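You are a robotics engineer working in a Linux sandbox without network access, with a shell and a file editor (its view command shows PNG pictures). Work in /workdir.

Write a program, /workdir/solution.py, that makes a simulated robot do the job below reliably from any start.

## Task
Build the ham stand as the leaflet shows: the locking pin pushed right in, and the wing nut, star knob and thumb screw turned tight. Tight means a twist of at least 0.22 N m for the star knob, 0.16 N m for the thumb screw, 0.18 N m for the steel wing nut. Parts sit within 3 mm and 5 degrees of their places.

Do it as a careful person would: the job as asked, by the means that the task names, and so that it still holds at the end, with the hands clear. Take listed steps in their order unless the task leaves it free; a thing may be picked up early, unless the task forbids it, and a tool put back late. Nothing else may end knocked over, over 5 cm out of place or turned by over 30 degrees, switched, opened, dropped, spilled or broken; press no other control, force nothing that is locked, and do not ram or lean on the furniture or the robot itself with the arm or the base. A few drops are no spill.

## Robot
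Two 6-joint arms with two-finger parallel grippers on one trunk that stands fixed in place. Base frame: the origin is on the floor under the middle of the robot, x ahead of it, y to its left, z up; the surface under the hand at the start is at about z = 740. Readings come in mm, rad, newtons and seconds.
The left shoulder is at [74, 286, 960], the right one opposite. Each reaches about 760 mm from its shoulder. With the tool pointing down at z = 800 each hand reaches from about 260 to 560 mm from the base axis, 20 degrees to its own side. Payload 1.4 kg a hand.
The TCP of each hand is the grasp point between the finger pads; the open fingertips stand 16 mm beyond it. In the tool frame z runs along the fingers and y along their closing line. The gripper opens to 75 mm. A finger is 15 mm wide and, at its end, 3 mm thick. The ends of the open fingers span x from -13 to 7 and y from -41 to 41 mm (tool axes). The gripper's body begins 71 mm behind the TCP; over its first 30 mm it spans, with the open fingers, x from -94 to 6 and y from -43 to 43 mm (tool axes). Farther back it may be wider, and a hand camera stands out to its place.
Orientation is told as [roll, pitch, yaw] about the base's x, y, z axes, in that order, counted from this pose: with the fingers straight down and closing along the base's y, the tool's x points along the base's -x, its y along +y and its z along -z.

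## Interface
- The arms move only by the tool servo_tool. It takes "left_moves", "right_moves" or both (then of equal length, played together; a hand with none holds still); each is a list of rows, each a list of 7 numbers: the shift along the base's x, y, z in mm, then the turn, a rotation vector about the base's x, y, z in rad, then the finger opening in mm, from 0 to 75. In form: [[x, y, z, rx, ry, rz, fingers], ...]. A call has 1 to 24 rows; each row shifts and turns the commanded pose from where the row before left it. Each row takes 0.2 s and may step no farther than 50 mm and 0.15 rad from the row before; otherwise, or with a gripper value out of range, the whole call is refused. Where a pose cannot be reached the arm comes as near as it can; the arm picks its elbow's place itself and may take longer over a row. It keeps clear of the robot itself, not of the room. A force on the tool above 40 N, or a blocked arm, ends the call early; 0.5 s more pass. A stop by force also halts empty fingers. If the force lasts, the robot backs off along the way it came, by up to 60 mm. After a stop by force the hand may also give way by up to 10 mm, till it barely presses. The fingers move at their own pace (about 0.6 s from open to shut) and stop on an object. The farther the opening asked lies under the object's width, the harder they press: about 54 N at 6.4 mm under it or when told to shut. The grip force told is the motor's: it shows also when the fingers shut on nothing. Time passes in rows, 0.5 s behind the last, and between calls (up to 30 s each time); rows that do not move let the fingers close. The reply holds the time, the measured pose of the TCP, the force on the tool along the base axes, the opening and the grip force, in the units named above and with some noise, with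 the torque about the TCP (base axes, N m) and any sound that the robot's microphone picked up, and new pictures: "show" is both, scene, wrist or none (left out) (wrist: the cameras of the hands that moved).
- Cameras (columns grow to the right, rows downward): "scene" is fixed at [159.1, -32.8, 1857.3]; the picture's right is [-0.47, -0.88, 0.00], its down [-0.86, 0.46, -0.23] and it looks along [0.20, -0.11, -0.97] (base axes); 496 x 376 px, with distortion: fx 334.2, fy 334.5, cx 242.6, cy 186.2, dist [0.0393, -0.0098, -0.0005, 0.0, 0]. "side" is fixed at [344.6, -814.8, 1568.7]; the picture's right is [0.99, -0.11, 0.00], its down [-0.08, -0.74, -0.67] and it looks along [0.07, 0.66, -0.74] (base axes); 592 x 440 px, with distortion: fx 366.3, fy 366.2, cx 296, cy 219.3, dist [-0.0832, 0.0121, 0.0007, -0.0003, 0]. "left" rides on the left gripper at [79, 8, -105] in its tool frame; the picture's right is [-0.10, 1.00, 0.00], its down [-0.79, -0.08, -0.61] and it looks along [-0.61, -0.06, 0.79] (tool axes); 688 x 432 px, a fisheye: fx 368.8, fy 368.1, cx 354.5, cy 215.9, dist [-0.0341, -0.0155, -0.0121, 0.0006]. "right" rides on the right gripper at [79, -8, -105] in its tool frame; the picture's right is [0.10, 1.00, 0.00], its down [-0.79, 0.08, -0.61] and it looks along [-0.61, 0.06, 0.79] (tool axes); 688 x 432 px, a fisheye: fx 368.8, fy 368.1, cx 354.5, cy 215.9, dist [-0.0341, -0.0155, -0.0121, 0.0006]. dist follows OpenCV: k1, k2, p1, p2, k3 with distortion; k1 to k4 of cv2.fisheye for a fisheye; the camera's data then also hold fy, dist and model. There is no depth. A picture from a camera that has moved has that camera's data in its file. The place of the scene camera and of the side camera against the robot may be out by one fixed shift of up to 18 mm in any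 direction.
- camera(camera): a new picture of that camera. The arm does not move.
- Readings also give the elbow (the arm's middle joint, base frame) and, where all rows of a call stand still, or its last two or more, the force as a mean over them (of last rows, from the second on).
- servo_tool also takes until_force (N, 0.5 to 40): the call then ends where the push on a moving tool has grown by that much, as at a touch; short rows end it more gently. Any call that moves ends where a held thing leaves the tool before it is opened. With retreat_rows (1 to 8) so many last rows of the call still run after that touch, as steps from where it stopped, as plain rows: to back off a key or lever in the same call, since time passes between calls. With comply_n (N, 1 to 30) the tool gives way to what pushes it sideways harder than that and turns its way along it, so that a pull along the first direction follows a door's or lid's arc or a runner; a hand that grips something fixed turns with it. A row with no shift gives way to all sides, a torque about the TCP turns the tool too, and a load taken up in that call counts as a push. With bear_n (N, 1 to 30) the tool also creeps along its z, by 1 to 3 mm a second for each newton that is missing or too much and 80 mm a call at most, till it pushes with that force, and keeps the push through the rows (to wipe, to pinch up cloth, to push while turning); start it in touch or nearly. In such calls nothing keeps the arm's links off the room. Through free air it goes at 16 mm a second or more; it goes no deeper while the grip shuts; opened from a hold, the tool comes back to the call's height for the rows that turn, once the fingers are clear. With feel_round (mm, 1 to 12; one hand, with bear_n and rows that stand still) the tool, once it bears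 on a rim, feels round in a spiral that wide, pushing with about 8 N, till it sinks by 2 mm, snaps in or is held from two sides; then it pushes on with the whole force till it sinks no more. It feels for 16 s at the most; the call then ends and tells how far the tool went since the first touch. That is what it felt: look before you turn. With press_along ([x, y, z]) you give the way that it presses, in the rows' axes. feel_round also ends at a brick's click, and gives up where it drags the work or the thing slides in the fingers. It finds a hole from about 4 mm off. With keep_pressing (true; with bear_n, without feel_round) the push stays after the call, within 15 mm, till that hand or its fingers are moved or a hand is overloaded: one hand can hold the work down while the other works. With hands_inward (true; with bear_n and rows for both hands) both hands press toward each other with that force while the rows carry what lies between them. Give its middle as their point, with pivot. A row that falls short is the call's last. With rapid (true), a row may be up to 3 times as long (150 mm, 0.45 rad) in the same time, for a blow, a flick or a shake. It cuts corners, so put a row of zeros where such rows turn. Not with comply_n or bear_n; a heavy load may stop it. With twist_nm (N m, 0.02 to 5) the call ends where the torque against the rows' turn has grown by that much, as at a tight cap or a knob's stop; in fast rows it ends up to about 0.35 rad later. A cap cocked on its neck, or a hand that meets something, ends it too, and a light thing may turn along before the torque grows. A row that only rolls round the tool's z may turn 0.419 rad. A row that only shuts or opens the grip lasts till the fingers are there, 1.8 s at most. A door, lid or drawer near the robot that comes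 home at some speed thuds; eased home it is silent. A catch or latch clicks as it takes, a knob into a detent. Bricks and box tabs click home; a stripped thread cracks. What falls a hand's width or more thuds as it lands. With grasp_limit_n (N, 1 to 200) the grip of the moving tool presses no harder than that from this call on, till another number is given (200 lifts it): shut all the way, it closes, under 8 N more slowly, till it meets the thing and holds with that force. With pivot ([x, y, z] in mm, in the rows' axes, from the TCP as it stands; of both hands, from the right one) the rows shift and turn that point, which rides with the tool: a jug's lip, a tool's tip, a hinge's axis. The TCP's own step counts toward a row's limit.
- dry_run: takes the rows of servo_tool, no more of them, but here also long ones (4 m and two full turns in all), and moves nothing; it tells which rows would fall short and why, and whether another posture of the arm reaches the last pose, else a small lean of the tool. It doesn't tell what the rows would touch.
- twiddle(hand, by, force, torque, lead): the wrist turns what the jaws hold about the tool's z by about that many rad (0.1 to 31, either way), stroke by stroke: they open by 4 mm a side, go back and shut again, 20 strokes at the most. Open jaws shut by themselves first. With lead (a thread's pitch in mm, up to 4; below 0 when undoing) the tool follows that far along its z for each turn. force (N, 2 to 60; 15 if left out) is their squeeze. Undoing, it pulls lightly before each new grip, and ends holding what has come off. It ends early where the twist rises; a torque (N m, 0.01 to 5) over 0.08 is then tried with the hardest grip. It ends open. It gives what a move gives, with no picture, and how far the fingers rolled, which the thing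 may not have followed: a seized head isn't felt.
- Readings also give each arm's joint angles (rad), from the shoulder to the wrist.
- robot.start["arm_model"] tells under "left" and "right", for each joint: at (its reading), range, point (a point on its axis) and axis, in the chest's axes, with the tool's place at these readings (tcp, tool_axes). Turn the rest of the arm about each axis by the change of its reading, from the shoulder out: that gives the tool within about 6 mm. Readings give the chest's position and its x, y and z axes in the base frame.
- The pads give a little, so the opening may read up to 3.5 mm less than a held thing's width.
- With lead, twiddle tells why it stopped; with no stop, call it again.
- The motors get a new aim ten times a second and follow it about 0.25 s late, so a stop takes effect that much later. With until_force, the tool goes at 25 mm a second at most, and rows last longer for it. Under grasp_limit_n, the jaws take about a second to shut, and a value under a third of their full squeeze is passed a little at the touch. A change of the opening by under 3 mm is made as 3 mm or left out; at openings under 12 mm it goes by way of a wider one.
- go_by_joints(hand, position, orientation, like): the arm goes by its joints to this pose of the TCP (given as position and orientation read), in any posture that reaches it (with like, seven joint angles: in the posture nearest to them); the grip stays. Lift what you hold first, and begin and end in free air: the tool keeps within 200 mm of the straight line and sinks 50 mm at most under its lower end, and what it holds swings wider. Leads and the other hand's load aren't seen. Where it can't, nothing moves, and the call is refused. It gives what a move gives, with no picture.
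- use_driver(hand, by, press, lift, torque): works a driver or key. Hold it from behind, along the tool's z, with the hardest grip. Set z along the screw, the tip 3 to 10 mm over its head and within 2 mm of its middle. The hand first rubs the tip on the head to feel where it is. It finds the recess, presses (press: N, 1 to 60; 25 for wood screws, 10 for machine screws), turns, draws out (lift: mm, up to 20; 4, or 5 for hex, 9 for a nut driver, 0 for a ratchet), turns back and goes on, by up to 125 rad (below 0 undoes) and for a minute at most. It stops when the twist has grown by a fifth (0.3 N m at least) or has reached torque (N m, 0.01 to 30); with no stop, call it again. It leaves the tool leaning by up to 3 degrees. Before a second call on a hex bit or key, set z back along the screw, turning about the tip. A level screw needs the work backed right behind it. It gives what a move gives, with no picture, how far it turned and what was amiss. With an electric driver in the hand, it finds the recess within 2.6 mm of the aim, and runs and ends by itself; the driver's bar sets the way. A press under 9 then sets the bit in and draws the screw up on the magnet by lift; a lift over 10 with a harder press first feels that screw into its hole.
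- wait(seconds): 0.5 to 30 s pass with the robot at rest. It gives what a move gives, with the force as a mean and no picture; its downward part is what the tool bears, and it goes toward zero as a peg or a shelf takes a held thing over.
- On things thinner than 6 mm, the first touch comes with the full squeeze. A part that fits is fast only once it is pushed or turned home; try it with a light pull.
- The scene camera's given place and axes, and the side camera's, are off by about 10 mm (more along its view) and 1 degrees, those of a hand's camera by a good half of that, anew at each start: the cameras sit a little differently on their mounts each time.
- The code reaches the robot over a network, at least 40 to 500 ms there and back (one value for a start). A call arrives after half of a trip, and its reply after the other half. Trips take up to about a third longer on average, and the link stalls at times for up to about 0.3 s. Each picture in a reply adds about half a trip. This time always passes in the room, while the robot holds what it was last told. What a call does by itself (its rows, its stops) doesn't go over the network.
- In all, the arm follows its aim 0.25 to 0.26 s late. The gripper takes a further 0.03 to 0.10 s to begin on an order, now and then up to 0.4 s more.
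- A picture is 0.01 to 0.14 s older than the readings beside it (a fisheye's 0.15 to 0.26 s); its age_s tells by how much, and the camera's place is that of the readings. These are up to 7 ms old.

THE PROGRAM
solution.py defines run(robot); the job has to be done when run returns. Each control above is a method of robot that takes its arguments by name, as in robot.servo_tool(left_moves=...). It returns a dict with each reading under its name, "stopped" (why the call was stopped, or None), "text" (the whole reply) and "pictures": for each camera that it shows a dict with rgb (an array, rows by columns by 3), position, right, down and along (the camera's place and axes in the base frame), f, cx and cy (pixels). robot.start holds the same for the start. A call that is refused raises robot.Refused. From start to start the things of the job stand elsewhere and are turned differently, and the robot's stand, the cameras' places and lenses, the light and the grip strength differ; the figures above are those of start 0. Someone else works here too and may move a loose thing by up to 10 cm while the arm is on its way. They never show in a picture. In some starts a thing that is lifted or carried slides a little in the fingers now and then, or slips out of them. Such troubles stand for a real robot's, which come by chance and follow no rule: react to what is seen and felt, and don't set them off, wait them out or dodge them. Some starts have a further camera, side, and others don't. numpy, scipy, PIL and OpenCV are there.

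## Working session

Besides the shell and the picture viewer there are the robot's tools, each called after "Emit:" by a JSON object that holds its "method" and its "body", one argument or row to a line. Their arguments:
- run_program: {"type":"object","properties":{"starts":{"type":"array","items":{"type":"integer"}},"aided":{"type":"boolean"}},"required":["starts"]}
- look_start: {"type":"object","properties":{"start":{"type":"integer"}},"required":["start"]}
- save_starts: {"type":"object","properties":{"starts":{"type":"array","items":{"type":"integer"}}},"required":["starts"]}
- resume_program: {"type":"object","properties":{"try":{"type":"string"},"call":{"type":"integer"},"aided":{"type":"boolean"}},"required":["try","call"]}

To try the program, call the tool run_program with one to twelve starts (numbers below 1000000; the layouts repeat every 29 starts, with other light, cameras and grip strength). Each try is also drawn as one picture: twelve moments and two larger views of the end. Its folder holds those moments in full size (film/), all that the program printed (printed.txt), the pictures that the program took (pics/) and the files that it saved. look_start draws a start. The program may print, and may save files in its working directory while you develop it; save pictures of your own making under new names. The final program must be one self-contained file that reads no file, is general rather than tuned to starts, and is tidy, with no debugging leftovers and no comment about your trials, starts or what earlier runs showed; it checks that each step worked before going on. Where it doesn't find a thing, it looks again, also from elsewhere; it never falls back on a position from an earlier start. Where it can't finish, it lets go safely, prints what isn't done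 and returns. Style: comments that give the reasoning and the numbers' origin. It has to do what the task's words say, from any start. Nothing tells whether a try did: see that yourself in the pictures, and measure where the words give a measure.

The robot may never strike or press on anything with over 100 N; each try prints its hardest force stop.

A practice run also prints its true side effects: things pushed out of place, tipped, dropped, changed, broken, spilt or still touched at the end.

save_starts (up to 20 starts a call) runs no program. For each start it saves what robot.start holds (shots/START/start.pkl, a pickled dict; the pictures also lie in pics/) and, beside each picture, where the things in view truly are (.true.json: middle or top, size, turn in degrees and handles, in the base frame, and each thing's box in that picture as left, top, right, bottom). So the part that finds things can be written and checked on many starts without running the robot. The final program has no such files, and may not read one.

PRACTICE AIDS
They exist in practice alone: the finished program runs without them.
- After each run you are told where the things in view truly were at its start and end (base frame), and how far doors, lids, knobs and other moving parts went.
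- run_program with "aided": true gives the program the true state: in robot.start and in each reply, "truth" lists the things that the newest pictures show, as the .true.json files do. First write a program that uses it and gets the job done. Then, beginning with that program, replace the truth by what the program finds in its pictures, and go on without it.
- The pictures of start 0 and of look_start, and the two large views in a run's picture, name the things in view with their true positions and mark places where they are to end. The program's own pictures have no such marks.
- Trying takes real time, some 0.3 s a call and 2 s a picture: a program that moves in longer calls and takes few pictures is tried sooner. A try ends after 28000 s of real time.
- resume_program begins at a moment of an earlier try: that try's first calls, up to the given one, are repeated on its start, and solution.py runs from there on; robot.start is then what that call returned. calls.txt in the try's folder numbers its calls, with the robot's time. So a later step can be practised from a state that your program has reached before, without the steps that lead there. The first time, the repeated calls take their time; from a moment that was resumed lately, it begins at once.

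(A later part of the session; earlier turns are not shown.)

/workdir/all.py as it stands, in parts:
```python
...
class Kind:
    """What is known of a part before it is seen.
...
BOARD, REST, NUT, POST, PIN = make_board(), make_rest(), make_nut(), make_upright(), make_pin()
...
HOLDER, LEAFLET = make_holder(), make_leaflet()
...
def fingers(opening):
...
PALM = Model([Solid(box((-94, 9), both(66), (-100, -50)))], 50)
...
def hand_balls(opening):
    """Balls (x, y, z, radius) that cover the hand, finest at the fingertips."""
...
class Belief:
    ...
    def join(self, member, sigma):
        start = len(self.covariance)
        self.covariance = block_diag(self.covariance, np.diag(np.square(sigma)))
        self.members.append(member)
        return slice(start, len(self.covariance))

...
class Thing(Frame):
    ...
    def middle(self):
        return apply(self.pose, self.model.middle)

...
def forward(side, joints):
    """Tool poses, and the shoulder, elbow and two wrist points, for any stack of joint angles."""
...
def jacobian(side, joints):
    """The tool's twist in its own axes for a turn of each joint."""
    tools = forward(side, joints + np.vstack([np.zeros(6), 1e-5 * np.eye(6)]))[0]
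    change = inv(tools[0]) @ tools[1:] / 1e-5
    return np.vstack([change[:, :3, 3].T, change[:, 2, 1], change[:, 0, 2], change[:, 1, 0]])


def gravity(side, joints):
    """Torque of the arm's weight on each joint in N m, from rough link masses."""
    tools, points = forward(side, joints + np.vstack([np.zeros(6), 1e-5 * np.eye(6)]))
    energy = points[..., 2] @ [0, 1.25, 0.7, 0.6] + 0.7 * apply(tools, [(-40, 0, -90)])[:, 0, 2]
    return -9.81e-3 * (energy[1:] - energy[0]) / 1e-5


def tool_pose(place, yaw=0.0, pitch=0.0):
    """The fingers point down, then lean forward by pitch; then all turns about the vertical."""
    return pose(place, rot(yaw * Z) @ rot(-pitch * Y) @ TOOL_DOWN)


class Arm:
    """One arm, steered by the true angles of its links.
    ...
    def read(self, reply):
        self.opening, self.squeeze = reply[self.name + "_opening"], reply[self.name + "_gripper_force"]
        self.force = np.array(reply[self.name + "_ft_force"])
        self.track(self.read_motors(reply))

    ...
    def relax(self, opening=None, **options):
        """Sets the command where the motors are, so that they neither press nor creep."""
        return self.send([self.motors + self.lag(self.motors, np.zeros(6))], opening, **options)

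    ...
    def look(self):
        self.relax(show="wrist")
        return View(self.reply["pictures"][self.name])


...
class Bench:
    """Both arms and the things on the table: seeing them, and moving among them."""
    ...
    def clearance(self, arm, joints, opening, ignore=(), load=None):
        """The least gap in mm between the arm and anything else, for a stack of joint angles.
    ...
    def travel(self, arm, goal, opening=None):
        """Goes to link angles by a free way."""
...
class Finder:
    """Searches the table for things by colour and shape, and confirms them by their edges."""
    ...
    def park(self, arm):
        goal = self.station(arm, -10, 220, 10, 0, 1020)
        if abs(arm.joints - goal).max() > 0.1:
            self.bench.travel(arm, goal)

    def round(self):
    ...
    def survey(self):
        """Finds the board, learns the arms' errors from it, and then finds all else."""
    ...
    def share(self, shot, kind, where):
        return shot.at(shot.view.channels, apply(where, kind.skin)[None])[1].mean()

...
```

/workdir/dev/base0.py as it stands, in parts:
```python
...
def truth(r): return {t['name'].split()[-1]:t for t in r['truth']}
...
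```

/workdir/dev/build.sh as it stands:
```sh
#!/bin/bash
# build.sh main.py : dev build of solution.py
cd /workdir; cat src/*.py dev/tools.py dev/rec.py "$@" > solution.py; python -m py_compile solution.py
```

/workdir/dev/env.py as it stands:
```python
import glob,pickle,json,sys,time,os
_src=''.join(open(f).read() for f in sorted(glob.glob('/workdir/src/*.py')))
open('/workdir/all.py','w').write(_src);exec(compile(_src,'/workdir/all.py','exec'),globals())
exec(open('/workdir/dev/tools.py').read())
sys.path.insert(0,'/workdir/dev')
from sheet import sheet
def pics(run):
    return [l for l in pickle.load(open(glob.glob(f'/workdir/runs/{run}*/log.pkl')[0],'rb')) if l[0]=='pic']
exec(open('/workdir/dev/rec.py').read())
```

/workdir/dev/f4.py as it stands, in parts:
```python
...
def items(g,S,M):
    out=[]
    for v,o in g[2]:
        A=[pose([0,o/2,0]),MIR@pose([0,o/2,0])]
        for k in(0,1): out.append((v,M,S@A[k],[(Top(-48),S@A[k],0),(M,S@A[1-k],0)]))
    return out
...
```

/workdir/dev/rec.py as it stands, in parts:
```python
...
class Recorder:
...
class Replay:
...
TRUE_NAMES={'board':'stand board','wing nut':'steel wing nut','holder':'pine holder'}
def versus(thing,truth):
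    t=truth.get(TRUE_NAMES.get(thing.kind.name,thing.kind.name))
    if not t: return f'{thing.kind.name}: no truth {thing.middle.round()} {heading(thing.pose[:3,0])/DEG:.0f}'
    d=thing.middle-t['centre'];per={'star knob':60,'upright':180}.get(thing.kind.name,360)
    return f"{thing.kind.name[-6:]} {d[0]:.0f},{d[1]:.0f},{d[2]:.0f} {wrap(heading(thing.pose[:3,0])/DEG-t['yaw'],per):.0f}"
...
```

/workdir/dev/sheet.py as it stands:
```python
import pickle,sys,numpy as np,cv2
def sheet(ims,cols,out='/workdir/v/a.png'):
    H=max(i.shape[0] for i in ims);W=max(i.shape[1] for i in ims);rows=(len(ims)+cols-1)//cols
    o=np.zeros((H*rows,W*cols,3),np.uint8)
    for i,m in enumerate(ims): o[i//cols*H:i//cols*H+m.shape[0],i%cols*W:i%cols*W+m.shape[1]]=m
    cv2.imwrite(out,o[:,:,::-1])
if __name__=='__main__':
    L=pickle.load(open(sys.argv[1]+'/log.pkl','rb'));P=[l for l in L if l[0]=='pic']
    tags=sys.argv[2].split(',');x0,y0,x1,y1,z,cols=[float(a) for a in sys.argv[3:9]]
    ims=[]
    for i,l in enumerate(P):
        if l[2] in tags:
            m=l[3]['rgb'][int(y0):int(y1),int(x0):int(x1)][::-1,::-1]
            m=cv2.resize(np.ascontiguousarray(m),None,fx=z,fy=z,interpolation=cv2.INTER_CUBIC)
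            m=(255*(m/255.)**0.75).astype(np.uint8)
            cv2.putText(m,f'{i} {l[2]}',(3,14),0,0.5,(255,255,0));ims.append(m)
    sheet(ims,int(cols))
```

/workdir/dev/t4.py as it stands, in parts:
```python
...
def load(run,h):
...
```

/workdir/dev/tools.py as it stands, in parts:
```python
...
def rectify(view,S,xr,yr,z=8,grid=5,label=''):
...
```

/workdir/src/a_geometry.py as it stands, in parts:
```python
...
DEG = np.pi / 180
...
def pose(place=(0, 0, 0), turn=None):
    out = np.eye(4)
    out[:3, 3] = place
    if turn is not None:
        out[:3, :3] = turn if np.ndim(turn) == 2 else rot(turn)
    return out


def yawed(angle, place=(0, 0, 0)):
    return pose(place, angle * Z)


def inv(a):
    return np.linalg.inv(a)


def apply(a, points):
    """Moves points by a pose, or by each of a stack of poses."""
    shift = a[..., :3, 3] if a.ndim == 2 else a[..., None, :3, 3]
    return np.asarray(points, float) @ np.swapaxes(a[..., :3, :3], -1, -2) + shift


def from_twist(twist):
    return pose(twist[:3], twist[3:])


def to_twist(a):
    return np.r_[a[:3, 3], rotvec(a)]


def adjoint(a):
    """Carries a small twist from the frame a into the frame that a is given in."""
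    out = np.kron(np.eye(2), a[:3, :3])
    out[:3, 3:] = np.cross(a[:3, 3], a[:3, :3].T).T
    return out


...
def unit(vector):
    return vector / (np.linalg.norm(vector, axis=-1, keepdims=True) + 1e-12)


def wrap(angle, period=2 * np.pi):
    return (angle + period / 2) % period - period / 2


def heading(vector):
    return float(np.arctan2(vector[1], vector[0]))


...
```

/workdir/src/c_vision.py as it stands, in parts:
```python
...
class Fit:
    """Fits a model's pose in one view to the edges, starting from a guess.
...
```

View /workdir/start0/pics/000_scene.png

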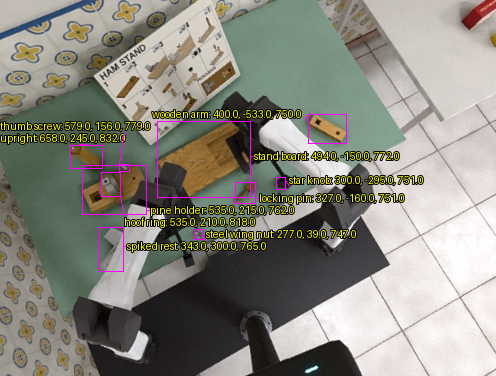

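View /workdir/start0/pics/000_side.png

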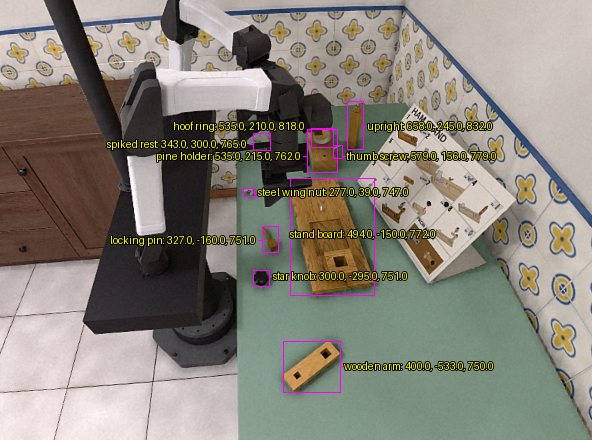

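Emit:
{"method": "run_program", "body": {
  "starts": [0,2,7,13,21,24],
  "aided": true
}}

```text
start 0: the program ran to its end; ended at 153 s after 56 calls; force stops 0; side effects: none; picture: runs/013_start0/film.png
truly, at the start (base frame, mm): stand board middle [494.0, -150.0, 772.0], turned -87.0 degrees; spiked rest middle [343.0, 300.0, 765.0], turned 115.0 degrees; upright middle [658.0, 245.0, 832.0], turned 55.0 degrees; locking pin middle [327.0, -160.0, 751.0], turned 20.0 degrees; wooden arm middle [400.0, -533.0, 750.0], turned 31.0 degrees; hoof ring middle [535.0, 210.0, 818.0], turned -90.0 degrees; steel wing nut middle [277.0, 39.0, 747.0], turned -40.0 degrees; star knob middle [300.0, -295.0, 751.0], turned -97.0 degrees; thumb screw middle [579.0, 156.0, 779.0], turned 29.0 degrees; pine holder middle [535.0, 215.0, 762.0], turned -90.0 degrees
truly, at the end (base frame, mm): stand board middle [494.0, -150.0, 772.0], turned -87.0 degrees; spiked rest middle [343.0, 300.0, 765.0], turned 115.0 degrees; upright middle [658.0, 245.0, 832.0], turned 55.0 degrees; locking pin middle [327.0, -160.0, 751.0], turned 20.0 degrees; wooden arm middle [400.0, -533.0, 750.0], turned 31.0 degrees; hoof ring middle [535.0, 210.0, 818.0], turned -90.0 degrees; steel wing nut middle [277.0, 39.0, 747.0], turned -40.0 degrees; star knob middle [300.0, -295.0, 751.0], turned -97.0 degrees; thumb screw middle [579.0, 156.0, 779.0], turned 29.0 degrees; pine holder middle [535.0, 215.0, 762.0], turned -90.0 degrees
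[ 220. -756.  940.  532.] board -6,6,3 2 | eaflet -6,15,-0 -178 | holder -16,8,0 1 | en arm 2,2,-0 2 | pright -19,11,0 -85 | ng pin -6,2,-0 1 | f ring -17,7,0 1 | d rest -19,4,0 1 | r knob -4,2,0 -28 | ng nut -11,-1,-0 -0 missing 1
calls 57 pics 0 real 178 robot 63 clock 153.4

start 2: the program ran to its end; ended at 172 s after 57 calls; force stops 0; side effects: none; picture: runs/013_start2/film.png
truly, at the start (base frame, mm): stand board middle [384.0, -56.0, 772.0], turned -94.0 degrees; spiked rest middle [311.0, 329.0, 765.0], turned 131.0 degrees; upright middle [549.0, 389.0, 832.0], turned 27.0 degrees; locking pin middle [302.0, -347.0, 751.0], turned -161.0 degrees; wooden arm middle [442.0, -303.0, 750.0], turned 1.0 degrees; hoof ring middle [456.0, 262.0, 818.0], turned -91.0 degrees; steel wing nut middle [238.0, -30.0, 747.0], turned -108.0 degrees; star knob middle [498.0, -411.0, 751.0], turned 135.0 degrees; thumb screw middle [552.0, 264.0, 748.0], turned -160.0 degrees; pine holder middle [456.0, 267.0, 762.0], turned -91.0 degrees; leaflet middle [727.0, -21.0, 873.0], turned -104.0 degrees
truly, at the end (base frame, mm): stand board middle [384.0, -56.0, 772.0], turned -94.0 degrees; spiked rest middle [311.0, 329.0, 765.0], turned 131.0 degrees; upright middle [549.0, 389.0, 832.0], turned 27.0 degrees; locking pin middle [302.0, -347.0, 751.0], turned -161.0 degrees; wooden arm middle [442.0, -303.0, 750.0], turned 1.0 degrees; hoof ring middle [456.0, 262.0, 818.0], turned -91.0 degrees; steel wing nut middle [238.0, -30.0, 747.0], turned -108.0 degrees; star knob middle [498.0, -411.0, 751.0], turned 135.0 degrees; thumb screw middle [552.0, 264.0, 748.0], turned -160.0 degrees; pine holder middle [456.0, 267.0, 762.0],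 turned -91.0 degrees
[ 196. -700.  900.  572.] board 11,3,3 0 | holder 6,7,0 0 | en arm 10,2,0 0 | pright 4,5,0 0 | ng pin 11,1,-0 -0 | f ring 6,7,0 -1 | d rest 6,3,0 0 | r knob 10,2,0 -27 |  screw 5,9,0 2 | ng nut 10,2,-0 1 missing 1
calls 58 pics 0 real 179 robot 67 clock 172.1

start 7: the program ran to its end; ended at 162 s after 54 calls; force stops 0; side effects: none; picture: runs/013_start7/film.png
truly, at the start (base frame, mm): stand board middle [478.0, -80.0, 772.0], turned 97.0 degrees; spiked rest middle [335.0, 394.0, 765.0], turned 117.0 degrees; upright middle [607.0, 240.0, 832.0], turned -83.0 degrees; locking pin middle [301.0, -239.0, 751.0], turned 152.0 degrees; wooden arm middle [364.0, -520.0, 750.0], turned -161.0 degrees; hoof ring middle [535.0, 260.0, 818.0], turned -90.0 degrees; steel wing nut middle [318.0, -50.0, 747.0], turned -105.0 degrees; star knob middle [484.0, -344.0, 751.0], turned -120.0 degrees; thumb screw middle [401.0, 215.0, 748.0], turned -169.0 degrees; pine holder middle [535.0, 265.0, 762.0], turned -90.0 degrees
truly, at the end (base frame, mm): stand board middle [478.0, -80.0, 772.0], turned 97.0 degrees; spiked rest middle [335.0, 394.0, 765.0], turned 117.0 degrees; upright middle [607.0, 240.0, 832.0], turned -83.0 degrees; locking pin middle [301.0, -239.0, 751.0], turned 152.0 degrees; wooden arm middle [364.0, -520.0, 750.0], turned -161.0 degrees; hoof ring middle [535.0, 260.0, 818.0], turned -90.0 degrees; steel wing nut middle [318.0, -50.0, 747.0], turned -105.0 degrees; star knob middle [484.0, -344.0, 751.0], turned -120.0 degrees; thumb screw middle [401.0, 215.0, 748.0], turned -169.0 degrees; pine holder middle [535.0, 265.0, 762.0], turned -90.0 degrees
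[ 236. -708.  932.  564.] board -3,0,3 -0 | eaflet -1,1,-0 180 | holder -4,1,0 -0 | en arm -6,0,0 -0 | pright -4,-1,0 -11 | ng pin -5,-0,-0 -0 | d rest -2,2,0 -1 | r knob -7,0,0 -30 |  screw -4,0,0 2 | ng nut -3,1,-0 -0 missing 1
calls 55 pics 0 real 163 robot 64 clock 162.0

start 13: the program ran to its end; ended at 139 s after 52 calls; force stops 0; side effects: none; picture: runs/013_start13/film.png
truly, at the start (base frame, mm): stand board middle [483.0, -39.0, 772.0], turned -101.0 degrees; spiked rest middle [366.0, 333.0, 765.0], turned 14.0 degrees; upright middle [740.0, 240.0, 832.0], turned -100.0 degrees; locking pin middle [304.0, -95.0, 751.0], turned 5.0 degrees; wooden arm middle [466.0, -438.0, 750.0], turned -175.0 degrees; hoof ring middle [541.0, 321.0, 818.0], turned -93.0 degrees; steel wing nut middle [312.0, -11.0, 747.0], turned -110.0 degrees; star knob middle [422.0, -320.0, 751.0], turned -101.0 degrees; thumb screw middle [532.0, 200.0, 748.0], turned 82.0 degrees; pine holder middle [541.0, 326.0, 762.0], turned -93.0 degrees
truly, at the end (base frame, mm): stand board middle [483.0, -39.0, 772.0], turned -101.0 degrees; spiked rest middle [366.0, 333.0, 765.0], turned 14.0 degrees; upright middle [740.0, 240.0, 832.0], turned -100.0 degrees; locking pin middle [304.0, -95.0, 751.0], turned 5.0 degrees; wooden arm middle [466.0, -438.0, 750.0], turned -175.0 degrees; hoof ring middle [541.0, 321.0, 818.0], turned -93.0 degrees; steel wing nut middle [312.0, -11.0, 747.0], turned -110.0 degrees; star knob middle [422.0, -320.0, 751.0], turned -101.0 degrees; thumb screw middle [532.0, 200.0, 748.0], turned 82.0 degrees; pine holder middle [541.0, 326.0, 762.0], turned -93.0 degrees; leaflet middle [737.0, -73.0, 873.0],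 turned -91.0 degrees
[ 228. -652.  948.  644.] board 4,11,3 2 | holder -9,14,0 2 | en arm 14,10,0 2 | pright -2,22,0 2 | ng pin 5,7,-0 1 | f ring -10,14,0 2 | d rest -9,8,0 2 | r knob 11,9,0 -26 |  screw -3,14,0 1 | ng nut 2,6,-0 2 missing 1
calls 53 pics 0 real 172 robot 58 clock 139.1

start 21: the program ran to its end; ended at 139 s after 51 calls; force stops 0; side effects: none; picture: runs/013_start21/film.png
truly, at the start (base frame, mm): stand board middle [484.0, -108.0, 772.0], turned -91.0 degrees; spiked rest middle [360.0, 304.0, 765.0], turned -125.0 degrees; upright middle [727.0, 254.0, 832.0], turned 91.0 degrees; locking pin middle [361.0, -422.0, 751.0], turned -48.0 degrees; wooden arm middle [584.0, -382.0, 750.0], turned -170.0 degrees; hoof ring middle [511.0, 284.0, 818.0], turned -91.0 degrees; steel wing nut middle [285.0, 145.0, 747.0], turned 86.0 degrees; star knob middle [435.0, -519.0, 751.0], turned 23.0 degrees; thumb screw middle [482.0, 145.0, 772.0], turned 26.0 degrees; pine holder middle [511.0, 289.0, 762.0], turned -91.0 degrees
truly, at the end (base frame, mm): stand board middle [484.0, -108.0, 772.0], turned -91.0 degrees; spiked rest middle [360.0, 304.0, 765.0], turned -125.0 degrees; upright middle [727.0, 254.0, 832.0], turned 91.0 degrees; locking pin middle [361.0, -422.0, 751.0], turned -48.0 degrees; wooden arm middle [584.0, -382.0, 750.0], turned -170.0 degrees; hoof ring middle [511.0, 284.0, 818.0], turned -91.0 degrees; steel wing nut middle [285.0, 145.0, 747.0], turned 86.0 degrees; star knob middle [435.0, -519.0, 751.0], turned 23.0 degrees; thumb screw middle [482.0, 145.0, 772.0], turned 26.0 degrees; pine holder middle [511.0, 289.0, 762.0], turned -91.0 degrees; leaflet middle [778.0, -80.0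, 873.0], turned -80.0 degrees
[ 220. -700.  940.  588.] board -7,12,3 2 | holder -18,14,0 2 | en arm -1,15,0 1 | pright -14,19,0 3 | ng pin 2,9,-0 1 | f ring -17,14,0 1 | d rest -18,10,0 1 | r knob 3,12,0 -27 |  screw 233,-396,-24 -9 | ng nut -16,6,-0 5 missing 1
calls 52 pics 0 real 174 robot 59 clock 139.2

start 24: the program ran to its end; ended at 144 s after 52 calls; force stops 0; side effects: none; picture: runs/013_start24/film.png
truly, at the start (base frame, mm): stand board middle [460.0, -139.0, 772.0], turned -87.0 degrees; spiked rest middle [296.0, 189.0, 765.0], turned 76.0 degrees; upright middle [561.0, 145.0, 832.0], turned -37.0 degrees; locking pin middle [305.0, -259.0, 751.0], turned 41.0 degrees; wooden arm middle [457.0, -445.0, 750.0], turned -105.0 degrees; hoof ring middle [468.0, 244.0, 818.0], turned -99.0 degrees; steel wing nut middle [259.0, -61.0, 747.0], turned -103.0 degrees; star knob middle [310.0, -502.0, 751.0], turned 153.0 degrees; thumb screw middle [457.0, 180.0, 779.0], turned -99.0 degrees; pine holder middle [469.0, 249.0, 762.0], turned -99.0 degrees
truly, at the end (base frame, mm): stand board middle [460.0, -139.0, 772.0], turned -87.0 degrees; spiked rest middle [296.0, 189.0, 765.0], turned 76.0 degrees; upright middle [561.0, 145.0, 832.0], turned -37.0 degrees; locking pin middle [305.0, -259.0, 751.0], turned 41.0 degrees; wooden arm middle [457.0, -445.0, 750.0], turned -105.0 degrees; hoof ring middle [468.0, 244.0, 818.0], turned -99.0 degrees; steel wing nut middle [259.0, -61.0, 747.0], turned -103.0 degrees; star knob middle [310.0, -502.0, 751.0], turned 153.0 degrees; thumb screw middle [457.0, 180.0, 779.0], turned -99.0 degrees; pine holder middle [469.0, 249.0, 762.0], turned -99.0 degrees
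[ 180. -772.  897.  516.] board -5,-11,3 -1 | holder 4,-9,0 -2 | en arm -15,-12,0 -1 | pright 3,-13,0 -3 | ng pin -10,-6,-0 -1 | f ring 4,-10,0 -3 | d rest 2,-7,0 -1 | r knob -14,-7,0 28 |  screw 162,-478,-31 89 | ng nut -4,-6,-0 0 missing 1
calls 53 pics 0 real 167 robot 59 clock 143.5
```

```bash
cd /workdir/dev && cat > c1.py <<'EOF'
# collect independent board fits for batch calibration
from env import *
out={}
for run in sys.argv[1:]:
    R=Replay(run);B=Bench(R);F=Finder(B)
    F.find=lambda *a,**k:None
    import types
    # replay: route is random but replay ignores args; tolerate differences
    try: shots=F.survey()
    except EndOfLog: print('differs');continue
    rows=[]
    bd=B.things[BOARD]
    for s in shots:
        if F.share(s,BOARD,bd.pose)<0.3: continue
        root=adjoint(pose(BOARD.model.middle))*[3,3,3,.015,.015,.015]
        f=Fit(s.view,BOARD.model,inv(s.camera)@bd.pose,root@root.T,s.screens)
        f2=Fit(s.view,BOARD.model,f.seen,root@root.T,s.screens)
        if f2.support>0.5: rows.append((s.arm.side,*s.state,f2.seen,f2.covariance))
    out[run]=dict(rows=rows,board=bd.pose,truth=R.truth['stand board'],mount={a.side:(a.camera.local,B.belief.covariance[a.camera.slot,a.camera.slot]) for a in B.arms},errors={a.side:a.errors for a in B.arms})
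    print(run,len(rows),[a.errors[:6] for a in B.arms])
pickle.dump(out,open('c1.pkl','wb'))
EOF
export OMP_NUM_THREADS=1; time python c1.py 013_start0 013_start13 013_start21 013_start24 013_start2
```

```text
013_start0 19 [array([-0.034,  0.005, -0.002,  0.076, -0.028,  0.047]), array([ 0.023,  0.001, -0.013,  0.028,  0.022, -0.024])]
013_start13 18 [array([-0.029, -0.003, -0.007,  0.038,  0.005,  0.032]), array([ 0.032, -0.003, -0.018, -0.035, -0.002, -0.043])]
013_start21 19 [array([-0.028, -0.007, -0.004,  0.074,  0.009, -0.011]), array([ 0.019, -0.008, -0.009,  0.013, -0.025, -0.031])]
013_start24 19 [array([ 0.028, -0.   , -0.013, -0.016,  0.   , -0.047]), array([-0.033,  0.006, -0.005,  0.046, -0.017, -0.052])]
013_start2 17 [array([-0.003, -0.009, -0.006, -0.024,  0.015,  0.004]), array([ 0.   ,  0.007, -0.019, -0.03 , -0.016, -0.033])]
real	0m38.697s
user	0m38.588s
sys	0m0.336s
```

```bash
cd /workdir/dev && cat > c2.py <<'EOF'
from env import *
from scipy.optimize import least_squares
D=pickle.load(open('c1.pkl','rb'))
def fk(side,q,dl):
    T,P=forward(side,q)
    u1=unit(P[1]-P[0]);u2=unit(P[2]-P[1])
    T=T.copy();T[:3,3]+=dl[0]*u1+dl[1]*u2
    return T
def solve(d,base,tilt,link,usetruth):
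    n=6+6+6+6+6+2
    sig=np.r_[[.03]*6,0.4*Arm.PLAY+.0005,[1e-6,.001,.002,.01,.01,1e-6],np.ones(6),[base]*3,[tilt]*2,1e-6,[link]*2]
    rows=d['rows'];G=[gravity(r[0],r[1]) for r in rows]
    Ws=[]
    for (side,m,sl,seen,cov) in rows:
        J=adjoint(inv(d['mount'][side][0]@seen))@jacobian(side,m)
        C=cov*2+J@np.diag(Arm.WOBBLE**2)@J.T+np.diag([.2,.2,.2,.0005,.0005,.0005])**2
        Ws.append(np.linalg.inv(np.linalg.cholesky(C)))
    Lm={s:np.linalg.cholesky(d['mount'][s][1]*4) for s in(1,-1)}
    t=d['truth'];B0=yawed(t['yaw']*DEG,(*t['centre'][:2],740))
    def res(x):
        out=[x[:2*n]];bd=B0@pose((x[-3],x[-2],0),x[-1]*Z*.01)
        out.append(x[-3:]*([3,3,3] if usetruth else 1e-3))
        for r,g,W in zip(rows,G,Ws):
            side,m,sl,seen,cov=r;p=x[:n]*sig if side==1 else x[n:2*n]*sig
            q=m+p[:6]+(Arm.PLAY+p[6:12])*sl+p[12:18]*g
            sh=np.array([60,300*side,960.])
            T=pose(sh+p[24:27],p[27:30])@pose(-sh)@fk(side,q,p[30:32])@d['mount'][side][0]@from_twist(Lm[side]@p[18:24])
            out.append(W@to_twist(inv(seen)@inv(T)@bd))
        return np.concatenate(out)
    s=least_squares(res,np.zeros(2*n+3),method='lm',max_nfev=700)
    J=s.jac;ld=np.linalg.slogdet(J.T@J)[1]
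    return 2*s.cost,2*s.cost+ld,s.x[:n]*sig,s.x[n:2*n]*sig,s.x[-3:]
for run,d in D.items():
    for cfg in((1e-6,1e-6,1e-6,0),(1e-6,1e-6,1e-6,1),(5,1e-6,1e-6,1),(1e-6,.01,1e-6,1),(1e-6,1e-6,3,1),(5,.01,3,1)):
        c,e,l,r,b=solve(d,*cfg);print(run[4:],cfg,len(d['rows'])*6,round(c),round(e),l[[0,1,2,24,25,26,27,28,30,31]],r[[0,1,2,24,25,26,27,28,30,31]],b)
EOF
export OMP_NUM_THREADS=1; time python c2.py
```

```text
start0 (1e-06, 1e-06, 1e-06, 0) 114 112 214 [-0.034  0.009 -0.004 -0.    -0.     0.     0.    -0.     0.     0.   ] [ 0.023 -0.    -0.009 -0.     0.     0.    -0.    -0.     0.    -0.   ] [-6.405 -5.818  3.108]
start0 (1e-06, 1e-06, 1e-06, 1) 114 224 332 [-0.035  0.049 -0.038  0.     0.     0.     0.    -0.     0.    -0.   ] [ 0.008  0.014 -0.021  0.     0.     0.    -0.    -0.     0.     0.   ] [-0.205 -0.923  1.873]
start0 (5, 1e-06, 1e-06, 1) 114 126 246 [-0.01   0.013 -0.007 16.686  4.797  0.116  0.    -0.    -0.     0.   ] [-0.001  0.002 -0.014  1.958  4.483 -1.197 -0.    -0.    -0.     0.   ] [ 0.037 -0.085  0.489]
start0 (1e-06, 0.01, 1e-06, 1) 114 207 323 [-0.036  0.055 -0.033  0.    -0.     0.     0.    -0.013  0.     0.   ] [ 0.007  0.024 -0.018  0.    -0.    -0.     0.002 -0.012  0.     0.   ] [-0.198 -0.964  1.971]
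start0 (1e-06, 1e-06, 3, 1) 114 204 318 [-0.035  0.031 -0.012  0.     0.    -0.     0.    -0.     2.532  3.818] [ 0.007  0.004 -0.007  0.    -0.    -0.    -0.    -0.     1.098  2.064] [-0.08  -0.748  1.831]
start0 (5, 0.01, 3, 1) 114 96 229 [-0.007  0.02   0.001 17.432  6.654 -0.276  0.002 -0.017  0.594  0.832] [-0.     0.008 -0.006  2.12   3.714 -1.918 -0.    -0.013  1.418  0.64 ] [ 0.041 -0.089  0.526]
start13 (1e-06, 1e-06, 1e-06, 0) 108 86 186 [-0.03   0.002 -0.012  0.     0.     0.     0.    -0.     0.    -0.   ] [ 0.03   0.003 -0.019 -0.     0.    -0.    -0.    -0.     0.    -0.   ] [-11.401   2.164   3.463]
start13 (1e-06, 1e-06, 1e-06, 1) 108 196 302 [-0.011  0.019 -0.026  0.    -0.     0.     0.    -0.     0.    -0.   ] [ 0.014 -0.035  0.019 -0.     0.    -0.     0.    -0.    -0.     0.   ] [-0.455  0.71   1.575]
start13 (5, 1e-06, 1e-06, 1) 108 93 212 [-0.     0.004 -0.012  5.772  2.208  0.829  0.    -0.    -0.     0.   ] [ -0.      0.002  -0.016 -12.214   2.441   0.404  -0.     -0.     -0.     -0.   ] [0.015 0.032 0.316]
start13 (1e-06, 0.01, 1e-06, 1) 108 174 288 [-0.011  0.025 -0.025  0.    -0.    -0.    -0.002 -0.006  0.     0.   ] [ 0.015 -0.021  0.023  0.     0.    -0.     0.007 -0.018 -0.     0.   ] [-0.398  0.605  1.518]
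start13 (1e-06, 1e-06, 3, 1) 108 188 301 [-0.01   0.015 -0.019  0.    -0.    -0.     0.    -0.     1.29   1.074] [ 0.014 -0.019  0.    -0.    -0.    -0.     0.    -0.    -1.098 -3.069] [-0.393  0.661  1.53 ]
start13 (5, 0.01, 3, 1) 108 84 216 [ 0.001  0.009 -0.012  6.063  2.569 -0.371 -0.001 -0.005  1.104 -0.058] [  0.001   0.005  -0.011 -11.679   1.98    0.527   0.002  -0.011  -0.473   0.723] [0.015 0.028 0.312]
start21 (1e-06, 1e-06, 1e-06, 0) 114 75 178 [-0.029 -0.005 -0.006 -0.    -0.    -0.     0.    -0.     0.     0.   ] [ 0.019 -0.005 -0.013 -0.    -0.    -0.    -0.    -0.     0.     0.   ] [-11.709  -6.905   3.366]
start21 (1e-06, 1e-06, 1e-06, 1) 114 246 354 [-0.018  0.047 -0.051 -0.    -0.     0.    -0.    -0.     0.    -0.   ] [-0.009 -0.    -0.017 -0.     0.     0.     0.    -0.    -0.    -0.   ] [-0.495 -1.117  1.626]
start21 (5, 1e-06, 1e-06, 1) 114 88 209 [ 0.    -0.002 -0.009 17.854  0.687 -0.175 -0.    -0.    -0.     0.   ] [-0.01  -0.005 -0.002  0.42   0.289  3.111 -0.    -0.     0.     0.   ] [ 0.006 -0.081  0.352]
start21 (1e-06, 0.01, 1e-06, 1) 114 245 361 [-0.018  0.048 -0.051  0.    -0.     0.    -0.001 -0.    -0.     0.   ] [-0.008  0.002 -0.016  0.    -0.    -0.     0.002 -0.003 -0.     0.   ] [-0.489 -1.12   1.633]
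start21 (1e-06, 1e-06, 3, 1) 114 215 330 [-0.019  0.025 -0.022  0.    -0.    -0.     0.     0.     3.656  6.151] [-0.009  0.004 -0.014 -0.     0.    -0.     0.    -0.     1.566 -0.94 ] [-0.379 -0.967  1.519]
start21 (5, 0.01, 3, 1) 114 81 215 [ 0.001  0.002 -0.004 17.888  1.218 -1.544 -0.004 -0.007  1.474  1.089] [-0.01   0.002 -0.002  0.682  0.02   2.389 -0.001 -0.005  1.06  -0.684] [ 0.007 -0.082  0.355]
start24 (1e-06, 1e-06, 1e-06, 0) 114 77 179 [ 0.028 -0.007 -0.008  0.    -0.    -0.     0.    -0.     0.     0.   ] [-0.032  0.004 -0.004 -0.     0.     0.    -0.    -0.    -0.     0.   ] [ 9.656 -6.175 -1.925]
start24 (1e-06, 1e-06, 1e-06, 1) 114 154 260 [ 0.009 -0.024  0.007  0.    -0.    -0.     0.    -0.     0.    -0.   ] [-0.016  0.038 -0.035  0.    -0.     0.    -0.    -0.     0.     0.   ] [ 0.447 -0.588 -0.27 ]
start24 (5, 1e-06, 1e-06, 1) 114 76 196 [ 0.005 -0.009  0.002 -3.353  0.945  2.831  0.    -0.     0.    -0.   ] [-0.014  0.004  0.     8.227  3.162  1.244 -0.    -0.     0.     0.   ] [ 0.017 -0.023 -0.027]
start24 (1e-06, 0.01, 1e-06, 1) 114 133 248 [ 0.008 -0.015  0.011  0.     0.    -0.    -0.004 -0.011  0.    -0.   ] [-0.017  0.047 -0.035  0.    -0.    -0.    -0.005 -0.01  -0.    -0.   ] [ 0.402 -0.648 -0.256]
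start24 (1e-06, 1e-06, 3, 1) 114 140 253 [ 0.009 -0.007 -0.003 -0.     0.     0.     0.    -0.     1.371 -2.922] [-0.015  0.017 -0.016  0.     0.     0.    -0.    -0.     0.17   4.595] [ 0.375 -0.524 -0.275]
start24 (5, 0.01, 3, 1) 114 56 189 [ 0.006  0.006 -0.004 -2.452  1.435 -0.26  -0.002 -0.01   1.555 -1.334] [-0.013  0.016  0.     8.525  2.437  1.85  -0.002 -0.012 -0.418 -0.213] [ 0.016 -0.028 -0.016]
start2 (1e-06, 1e-06, 1e-06, 0) 102 73 172 [-0.004 -0.008 -0.015 -0.    -0.     0.     0.    -0.     0.     0.   ] [-0.003  0.009 -0.02  -0.     0.    -0.    -0.    -0.    -0.    -0.   ] [-2.999 11.506  0.082]
start2 (1e-06, 1e-06, 1e-06, 1) 102 237 342 [ 0.016 -0.041  0.012 -0.     0.     0.     0.    -0.     0.    -0.   ] [ 0.006 -0.038  0.019 -0.     0.    -0.    -0.    -0.    -0.    -0.   ] [-0.343  1.503  0.168]
start2 (5, 1e-06, 1e-06, 1) 102 82 199 [ 0.003 -0.007 -0.015 -9.92  -0.063  0.009  0.    -0.    -0.    -0.   ] [ -0.002   0.009  -0.016 -11.5    -2.463   1.205  -0.     -0.      0.     -0.   ] [-0.018  0.094 -0.063]
start2 (1e-06, 0.01, 1e-06, 1) 102 200 311 [ 0.012 -0.033  0.014 -0.     0.     0.     0.    -0.014 -0.    -0.   ] [ 0.003 -0.028  0.023  0.    -0.     0.    -0.001 -0.021 -0.     0.   ] [-0.327  1.341  0.105]
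start2 (1e-06, 1e-06, 3, 1) 102 194 306 [ 0.017 -0.021 -0.014  0.    -0.    -0.     0.    -0.    -1.814 -4.305] [ 0.007 -0.002 -0.021 -0.     0.    -0.    -0.    -0.    -2.061 -6.84 ] [-0.261  1.109  0.124]
start2 (5, 0.01, 3, 1) 102 66 194 [ 0.004 -0.    -0.016 -8.973  1.024  0.319  0.    -0.009 -0.488 -0.305] [ -0.001   0.018  -0.016 -10.154  -3.277   1.32   -0.002  -0.014  -0.263  -0.831] [-0.016  0.084 -0.057]
real	1m27.483s
user	1m27.319s
sys	0m0.116s
```

```bash
cd /workdir && head -5 runs/013_start0/calls.txt | cut -c1-200; tail -3 runs/013_start0/calls.txt | cut -c1-200; ls runs/013_start0 runs/013_start0/film | head -40; du -sh runs; df -h . | tail -1; cat dev/sheet.py; python - <<'EOF'
import pickle
l=pickle.load(open('runs/013_start0/rec.pkl','rb'))
print(l[-1][2].keys());print(l[-1][2]['text'][:1500]);print(l[-1][2]['truth'][:2])
EOF
```

```text
1 2.8 s servo_tool
2 5.0 s servo_tool
3 5.7 s servo_tool
4 8.8 s servo_tool
5 9.6 s servo_tool
54 149.7 s servo_tool
55 152.7 s servo_tool
56 153.4 s servo_tool
runs/013_start0:
calls.txt
film
film.png
pics
printed.txt
rec.pkl
solution.py

runs/013_start0/film:
00_0s.png
01_13s.png
02_25s.png
03_37s.png
04_55s.png
05_68s.png
06_86s.png
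07_97s.png
08_110s.png
09_125s.png
10_143s.png
11_153s.png
618M	runs
/dev/vda        252G  2.2G   79G   3% /
import pickle,sys,numpy as np,cv2
def sheet(ims,cols,out='/workdir/v/a.png'):
    H=max(i.shape[0] for i in ims);W=max(i.shape[1] for i in ims);rows=(len(ims)+cols-1)//cols
    o=np.zeros((H*rows,W*cols,3),np.uint8)
    for i,m in enumerate(ims): o[i//cols*H:i//cols*H+m.shape[0],i%cols*W:i%cols*W+m.shape[1]]=m
    cv2.imwrite(out,o[:,:,::-1])
if __name__=='__main__':
    L=pickle.load(open(sys.argv[1]+'/log.pkl','rb'));P=[l for l in L if l[0]=='pic']
    tags=sys.argv[2].split(',');x0,y0,x1,y1,z,cols=[float(a) for a in sys.argv[3:9]]
    ims=[]
    for i,l in enumerate(P):
        if l[2] in tags:
            m=l[3]['rgb'][int(y0):int(y1),int(x0):int(x1)][::-1,::-1]
            m=cv2.resize(np.ascontiguousarray(m),None,fx=z,fy=z,interpolation=cv2.INTER_CUBIC)
            m=(255*(m/255.)**0.75).astype(np.uint8)
            cv2.putText(m,f'{i} {l[2]}',(3,14),0,0.5,(255,255,0));ims.append(m)
    sheet(ims,int(cols))
dict_keys(['stopped', 'text', 'clock', 'left_position', 'left_orientation', 'left_ft_force', 'left_torque', 'left_opening', 'left_gripper_force', 'left_joint angles', 'left_elbow', 'right_position', 'right_orientation', 'right_ft_force', 'right_torque', 'right_opening', 'right_gripper_force', 'right_joint angles', 'right_elbow', "left joints allow a turn about the tool's z of", 'chest position', 'chest axes', 'truth', 'pictures'])
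clock: 153.4
left_position: [369.4, 133.7, 1057.2]
left_orientation: [0.829, -0.748, -1.812]
left_ft_force: [-0.3, -0.9, -0.4]
left_torque: [0.0, 0.01, 0.02]
left_opening: 0.0
left_gripper_force: 38.0
left_joint angles: [0.438, -0.443, 0.0, 2.217, 0.344, 1.26, -0.855]
left_elbow: [-25.1, 340.0, 1198.1]
right_position: [273.1, -343.0, 1013.8]
right_orientation: [0.014, -0.173, -0.229]
right_ft_force: [1.1, -0.1, 0.7]
right_torque: [0.0, 0.01, -0.04]
right_opening: 0.0
right_gripper_force: 40.4
right_joint angles: [-0.209, -0.19, 0.0, 1.847, 1.312, 1.56, 0.019]
right_elbow: [31.0, -294.0, 1219.0]
left joints allow a turn about the tool's z of: [1.047, -2.967]
chest position: [0.0, -0.0, 959.9]
chest axes: [[1.0, 0.0, 0.0], [0.0, 1.0, 0.0], [0.0, 0.0, 1.0]]
[{'name': 'stand board', 'centre': [494.0, -150.0, 772.0], 'size': [400.0, 160.0, 64.0], 'yaw': -87.0, 'tilt': 0, 'foot_top_z': [740.0, 804.0]}, {'name': 'spiked rest', 'centre': [343.0, 300.0, 765.0], 'size': [130.0, 116.0, 50.0], 'yaw': 115.0, 'tilt': 0, 'foot_top_z': [740.0, 790.0]}]
```

```bash
cd /workdir && python - <<'EOF'
s=open('dev/rec.py').read()
s=s[:s.index('def versus')]+'''def versus(B,truth):
    "belief against truth after taking out the common shift and turn"
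    P=[(t,truth[TRUE_NAMES.get(t.kind.name,t.kind.name)]) for t in B.things.values() if TRUE_NAMES.get(t.kind.name,t.kind.name) in truth]
    a=np.array([t.middle[0]+1j*t.middle[1] for t,_ in P]);b=np.array([u['centre'][0]+1j*u['centre'][1] for _,u in P]);w=np.array([t.kind is not LEAFLET for t,_ in P])*1.
    for _ in range(8):
        ca,cb=w@a/w.sum(),w@b/w.sum();r=w@((b-cb)*np.conj(a-ca));r/=abs(r)+1e-9;d=(a-ca)*r+cb-b;w=1/(1+abs(d)**2/4)
    return ' | '.join(f"{t.kind.name[-5:]} {e.real:.0f},{e.imag:.0f},{t.middle[2]-u['centre'][2]:.0f} {wrap((heading(t.pose[:3,0])+np.angle(r))/DEG-u['yaw'],{'star knob':60,'upright':180,'leaflet':180}.get(t.kind.name,360)):.0f}" for (t,u),e in zip(P,d))+f' n={len(B.things)}'
'''+s[s.index('def spy'):]+'''
def all_kinds(): return {k.name:k for k in globals().values() if isinstance(k,Kind)}
class _P(pickle.Pickler):
    def persistent_id(s,o):
        if isinstance(o,Kind): return ('kind',o.name)
        if isinstance(o,Model):
            for k in all_kinds().values():
                if k.model is o: return ('model',k.name)
        if isinstance(o,(Recorder,Replay)): return ('robot',0)
        if isinstance(o,type) and globals().get(o.__name__) is o and o.__module__==Kind.__module__: return ('class',o.__name__)
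    def reducer_override(s,o):
        c=type(o)
        if globals().get(c.__name__) is c and c.__module__==Kind.__module__ and not isinstance(o,type):
            return (object.__new__,(c,),{k:v for k,v in o.__dict__.items() if k not in('reply','fit','last','view','shots')})
        return NotImplemented
class _U(pickle.Unpickler):
    def persistent_load(s,p):
        return {'kind':lambda:all_kinds()[p[1]],'model':lambda:all_kinds()[p[1]].model,'robot':lambda:s.robot,'class':lambda:globals()[p[1]]}[p[0]]()
def dump(obj,path):
    with open(path,'wb') as f: _P(f).dump(obj)
def load(path,robot):
    with open(path,'rb') as f:
        u=_U(f);u.robot=robot;return u.load()
'''
open('dev/rec.py','w').write(s)
EOF
cd dev; cat > ck.py <<'EOF'
from env import *
for run in sys.argv[1:]:
    R=Replay(run);B=Bench(R);F=Finder(B);F.survey();print(run,len(R.log)-1,versus(B,R.truth))
    dump(F,f'/workdir/runs/{run}/ck.pkl');G=load(f'/workdir/runs/{run}/ck.pkl',R);print(versus(G.bench,R.truth))
EOF
export OMP_NUM_THREADS=1; python ck.py 013_start0 & python ck.py 013_start2; wait
```

```text
013_start2 57 board 2,-1,3 -0 | older -0,2,0 -0 | n arm -1,-2,0 -0 | right -1,-0,0 -0 | g pin -1,-2,-0 -1 |  ring 0,2,0 -1 |  rest 0,0,0 -0 |  knob -2,-3,0 -27 | screw -1,4,0 1 | g nut 1,0,-0 1 n=10
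board 2,-1,3 -0 | older -0,2,0 -0 | n arm -1,-2,0 -0 | right -1,-0,0 -0 | g pin -1,-2,-0 -1 |  ring 0,2,0 -1 |  rest 0,0,0 -0 |  knob -2,-3,0 -27 | screw -1,4,0 1 | g nut 1,0,-0 1 n=10
013_start0 56 board 1,-0,3 0 | aflet 2,1,-0 0 | older 1,0,0 -0 | n arm -2,-2,-0 0 | right -2,0,0 -86 | g pin 1,-0,-0 -1 |  ring -1,-1,0 -1 |  rest 0,2,0 -0 |  knob -1,1,0 -30 | g nut 0,-1,-0 -2 n=10
board 1,-0,3 0 | aflet 2,1,-0 0 | older 1,0,0 -0 | n arm -2,-2,-0 0 | right -2,0,0 -86 | g pin 1,-0,-0 -1 |  ring -1,-1,0 -1 |  rest 0,2,0 -0 |  knob -1,1,0 -30 | g nut 0,-1,-0 -2 n=10
```

```bash
cd /workdir && cat > dev/m2.py <<'EOF'
def aim(B,arm,point,sight,dist):
    best=None
    for roll in np.arange(0,360,10)*DEG:
        z=unit(np.array(sight,float));x=unit(np.cross(z,[0.01,0.02,1]));C=pose(point-dist*z,np.column_stack([x,np.cross(z,x),z]))@yawed(roll)@pose(turn=-0.28*X)
        q,room=arm.solve(C@inv(arm.camera.local))
        if room>0.08 and B.clearance(arm,q[None],0)[0]>20 and (best is None or room>best[0]): best=(room,q)
    return best and best[1]
def run(robot):
    robot=Recorder(robot);F=load('/workdir/runs/013_start0/ck.pkl',robot);B=F.bench;L,R=B.arms;out=[]
    F.park(L)
    for yaw,op in((0,75),(0,0),(90,75),(90,30),(-60,30),(45,30)):
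        T=tool_pose((400,-60,900),yaw*DEG,0);q,room=R.solve(T)
        if room<0.03: print('no',yaw);continue
        B.travel(R,q,op);R.relax();R.relax()
        q=aim(B,L,apply(R.pose,(0,0,-80)),(0.1,-1,-0.05),330)
        if q is None: print('no view',yaw);continue
        B.travel(L,q,0);v=L.look();out.append((v.__dict__,inv(L.camera.pose)@R.pose,R.opening))
    pickle.dump(out,open('hand.pkl','wb'))
EOF
dev/build.sh dev/m2.py
```

```text
(no output)
```

Emit:
{"method": "resume_program", "body": {
  "try": "013_start0",
  "call": 56,
  "aided": true
}}

```text
start 0: the program ran to its end; ended at 216 s after 34 calls; force stops 0; side effects: none; picture: runs/014_start0/film.png
truly, at the start (base frame, mm): stand board middle [494.0, -150.0, 772.0], turned -87.0 degrees; spiked rest middle [343.0, 300.0, 765.0], turned 115.0 degrees; upright middle [658.0, 245.0, 832.0], turned 55.0 degrees; locking pin middle [327.0, -160.0, 751.0], turned 20.0 degrees; wooden arm middle [400.0, -533.0, 750.0], turned 31.0 degrees; hoof ring middle [535.0, 210.0, 818.0], turned -90.0 degrees; steel wing nut middle [277.0, 39.0, 747.0], turned -40.0 degrees; star knob middle [300.0, -295.0, 751.0], turned -97.0 degrees; thumb screw middle [579.0, 156.0, 779.0], turned 29.0 degrees; pine holder middle [535.0, 215.0, 762.0], turned -90.0 degrees
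truly, at the end (base frame, mm): stand board middle [494.0, -150.0, 772.0], turned -87.0 degrees; spiked rest middle [343.0, 300.0, 765.0], turned 115.0 degrees; upright middle [658.0, 245.0, 832.0], turned 55.0 degrees; locking pin middle [327.0, -160.0, 751.0], turned 20.0 degrees; wooden arm middle [400.0, -533.0, 750.0], turned 31.0 degrees; hoof ring middle [535.0, 210.0, 818.0], turned -90.0 degrees; steel wing nut middle [277.0, 39.0, 747.0], turned -40.0 degrees; star knob middle [300.0, -295.0, 751.0], turned -97.0 degrees; thumb screw middle [579.0, 156.0, 779.0], turned 29.0 degrees; pine holder middle [535.0, 215.0, 762.0], turned -90.0 degrees; leaflet middle [775.0, -130.0, 873.0], turned -76.0 degrees
```

```bash
cd /workdir/dev && cat > h1.py <<'EOF'
from env import *
D=pickle.load(open('/workdir/runs/014_start0/hand.pkl','rb'));out=[]
def mk(d):
    v=object.__new__(View);v.__dict__.update(d);return v
for i in map(int,sys.argv[1:]):
    d,S,op=D[i];v=mk(d)
    f=Fit(v,fingers(round(op,1)),S,np.diag([3,3,3,.02,.02,.02])**2,[(PALM,S,2)]);S=f.seen;print(f.support,f.twist)
    eye=inv(S)[:3,3];print(eye)
    if abs(eye[1])>abs(eye[0]): pl=S@pose((0,0,0),np.column_stack([X,-Z,Y]));xr=(-130,150)
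    else: pl=S@pose((0,0,0),np.column_stack([Y,-Z,-X]));xr=(-140,140)
    m=rectify(v,pl,xr,(-30,230),z=2.6,grid=10,label=i)
    # balls projected onto the plane
    b=hand_balls(round(op));e=inv(pl)[:3,3];p=apply(inv(pl)@S,b[:,:3]);k=e[2]/(e[2]-p[:,2]);q=e+(p-e)*k[:,None]
    for (x,y,_),r in zip(q,b[:,3]*k): cv2.circle(m,(int((x-xr[0])*2.6),int((230-y)*2.6)),max(int(r*2.6),1),(0,255,0),1)
    out.append(m)
sheet(out,2)
EOF
python h1.py 0 1 2 3
```

```text
0.6662079191470142 [-2.342 -0.564 -1.616  0.003 -0.017 -0.013]
[ 31.188 329.972 -93.885]
0.7097839957792131 [-2.828 -1.387 -3.95   0.003  0.009 -0.006]
[ 35.492 331.117 -93.569]
0.7190657703626484 [-1.232 -0.551 -2.921  0.003  0.005  0.005]
[-326.769   36.594  -96.759]
0.8346479591759015 [ 0.439 -1.701 -1.988 -0.     0.007 -0.012]
[-329.409   32.537  -97.334]
```

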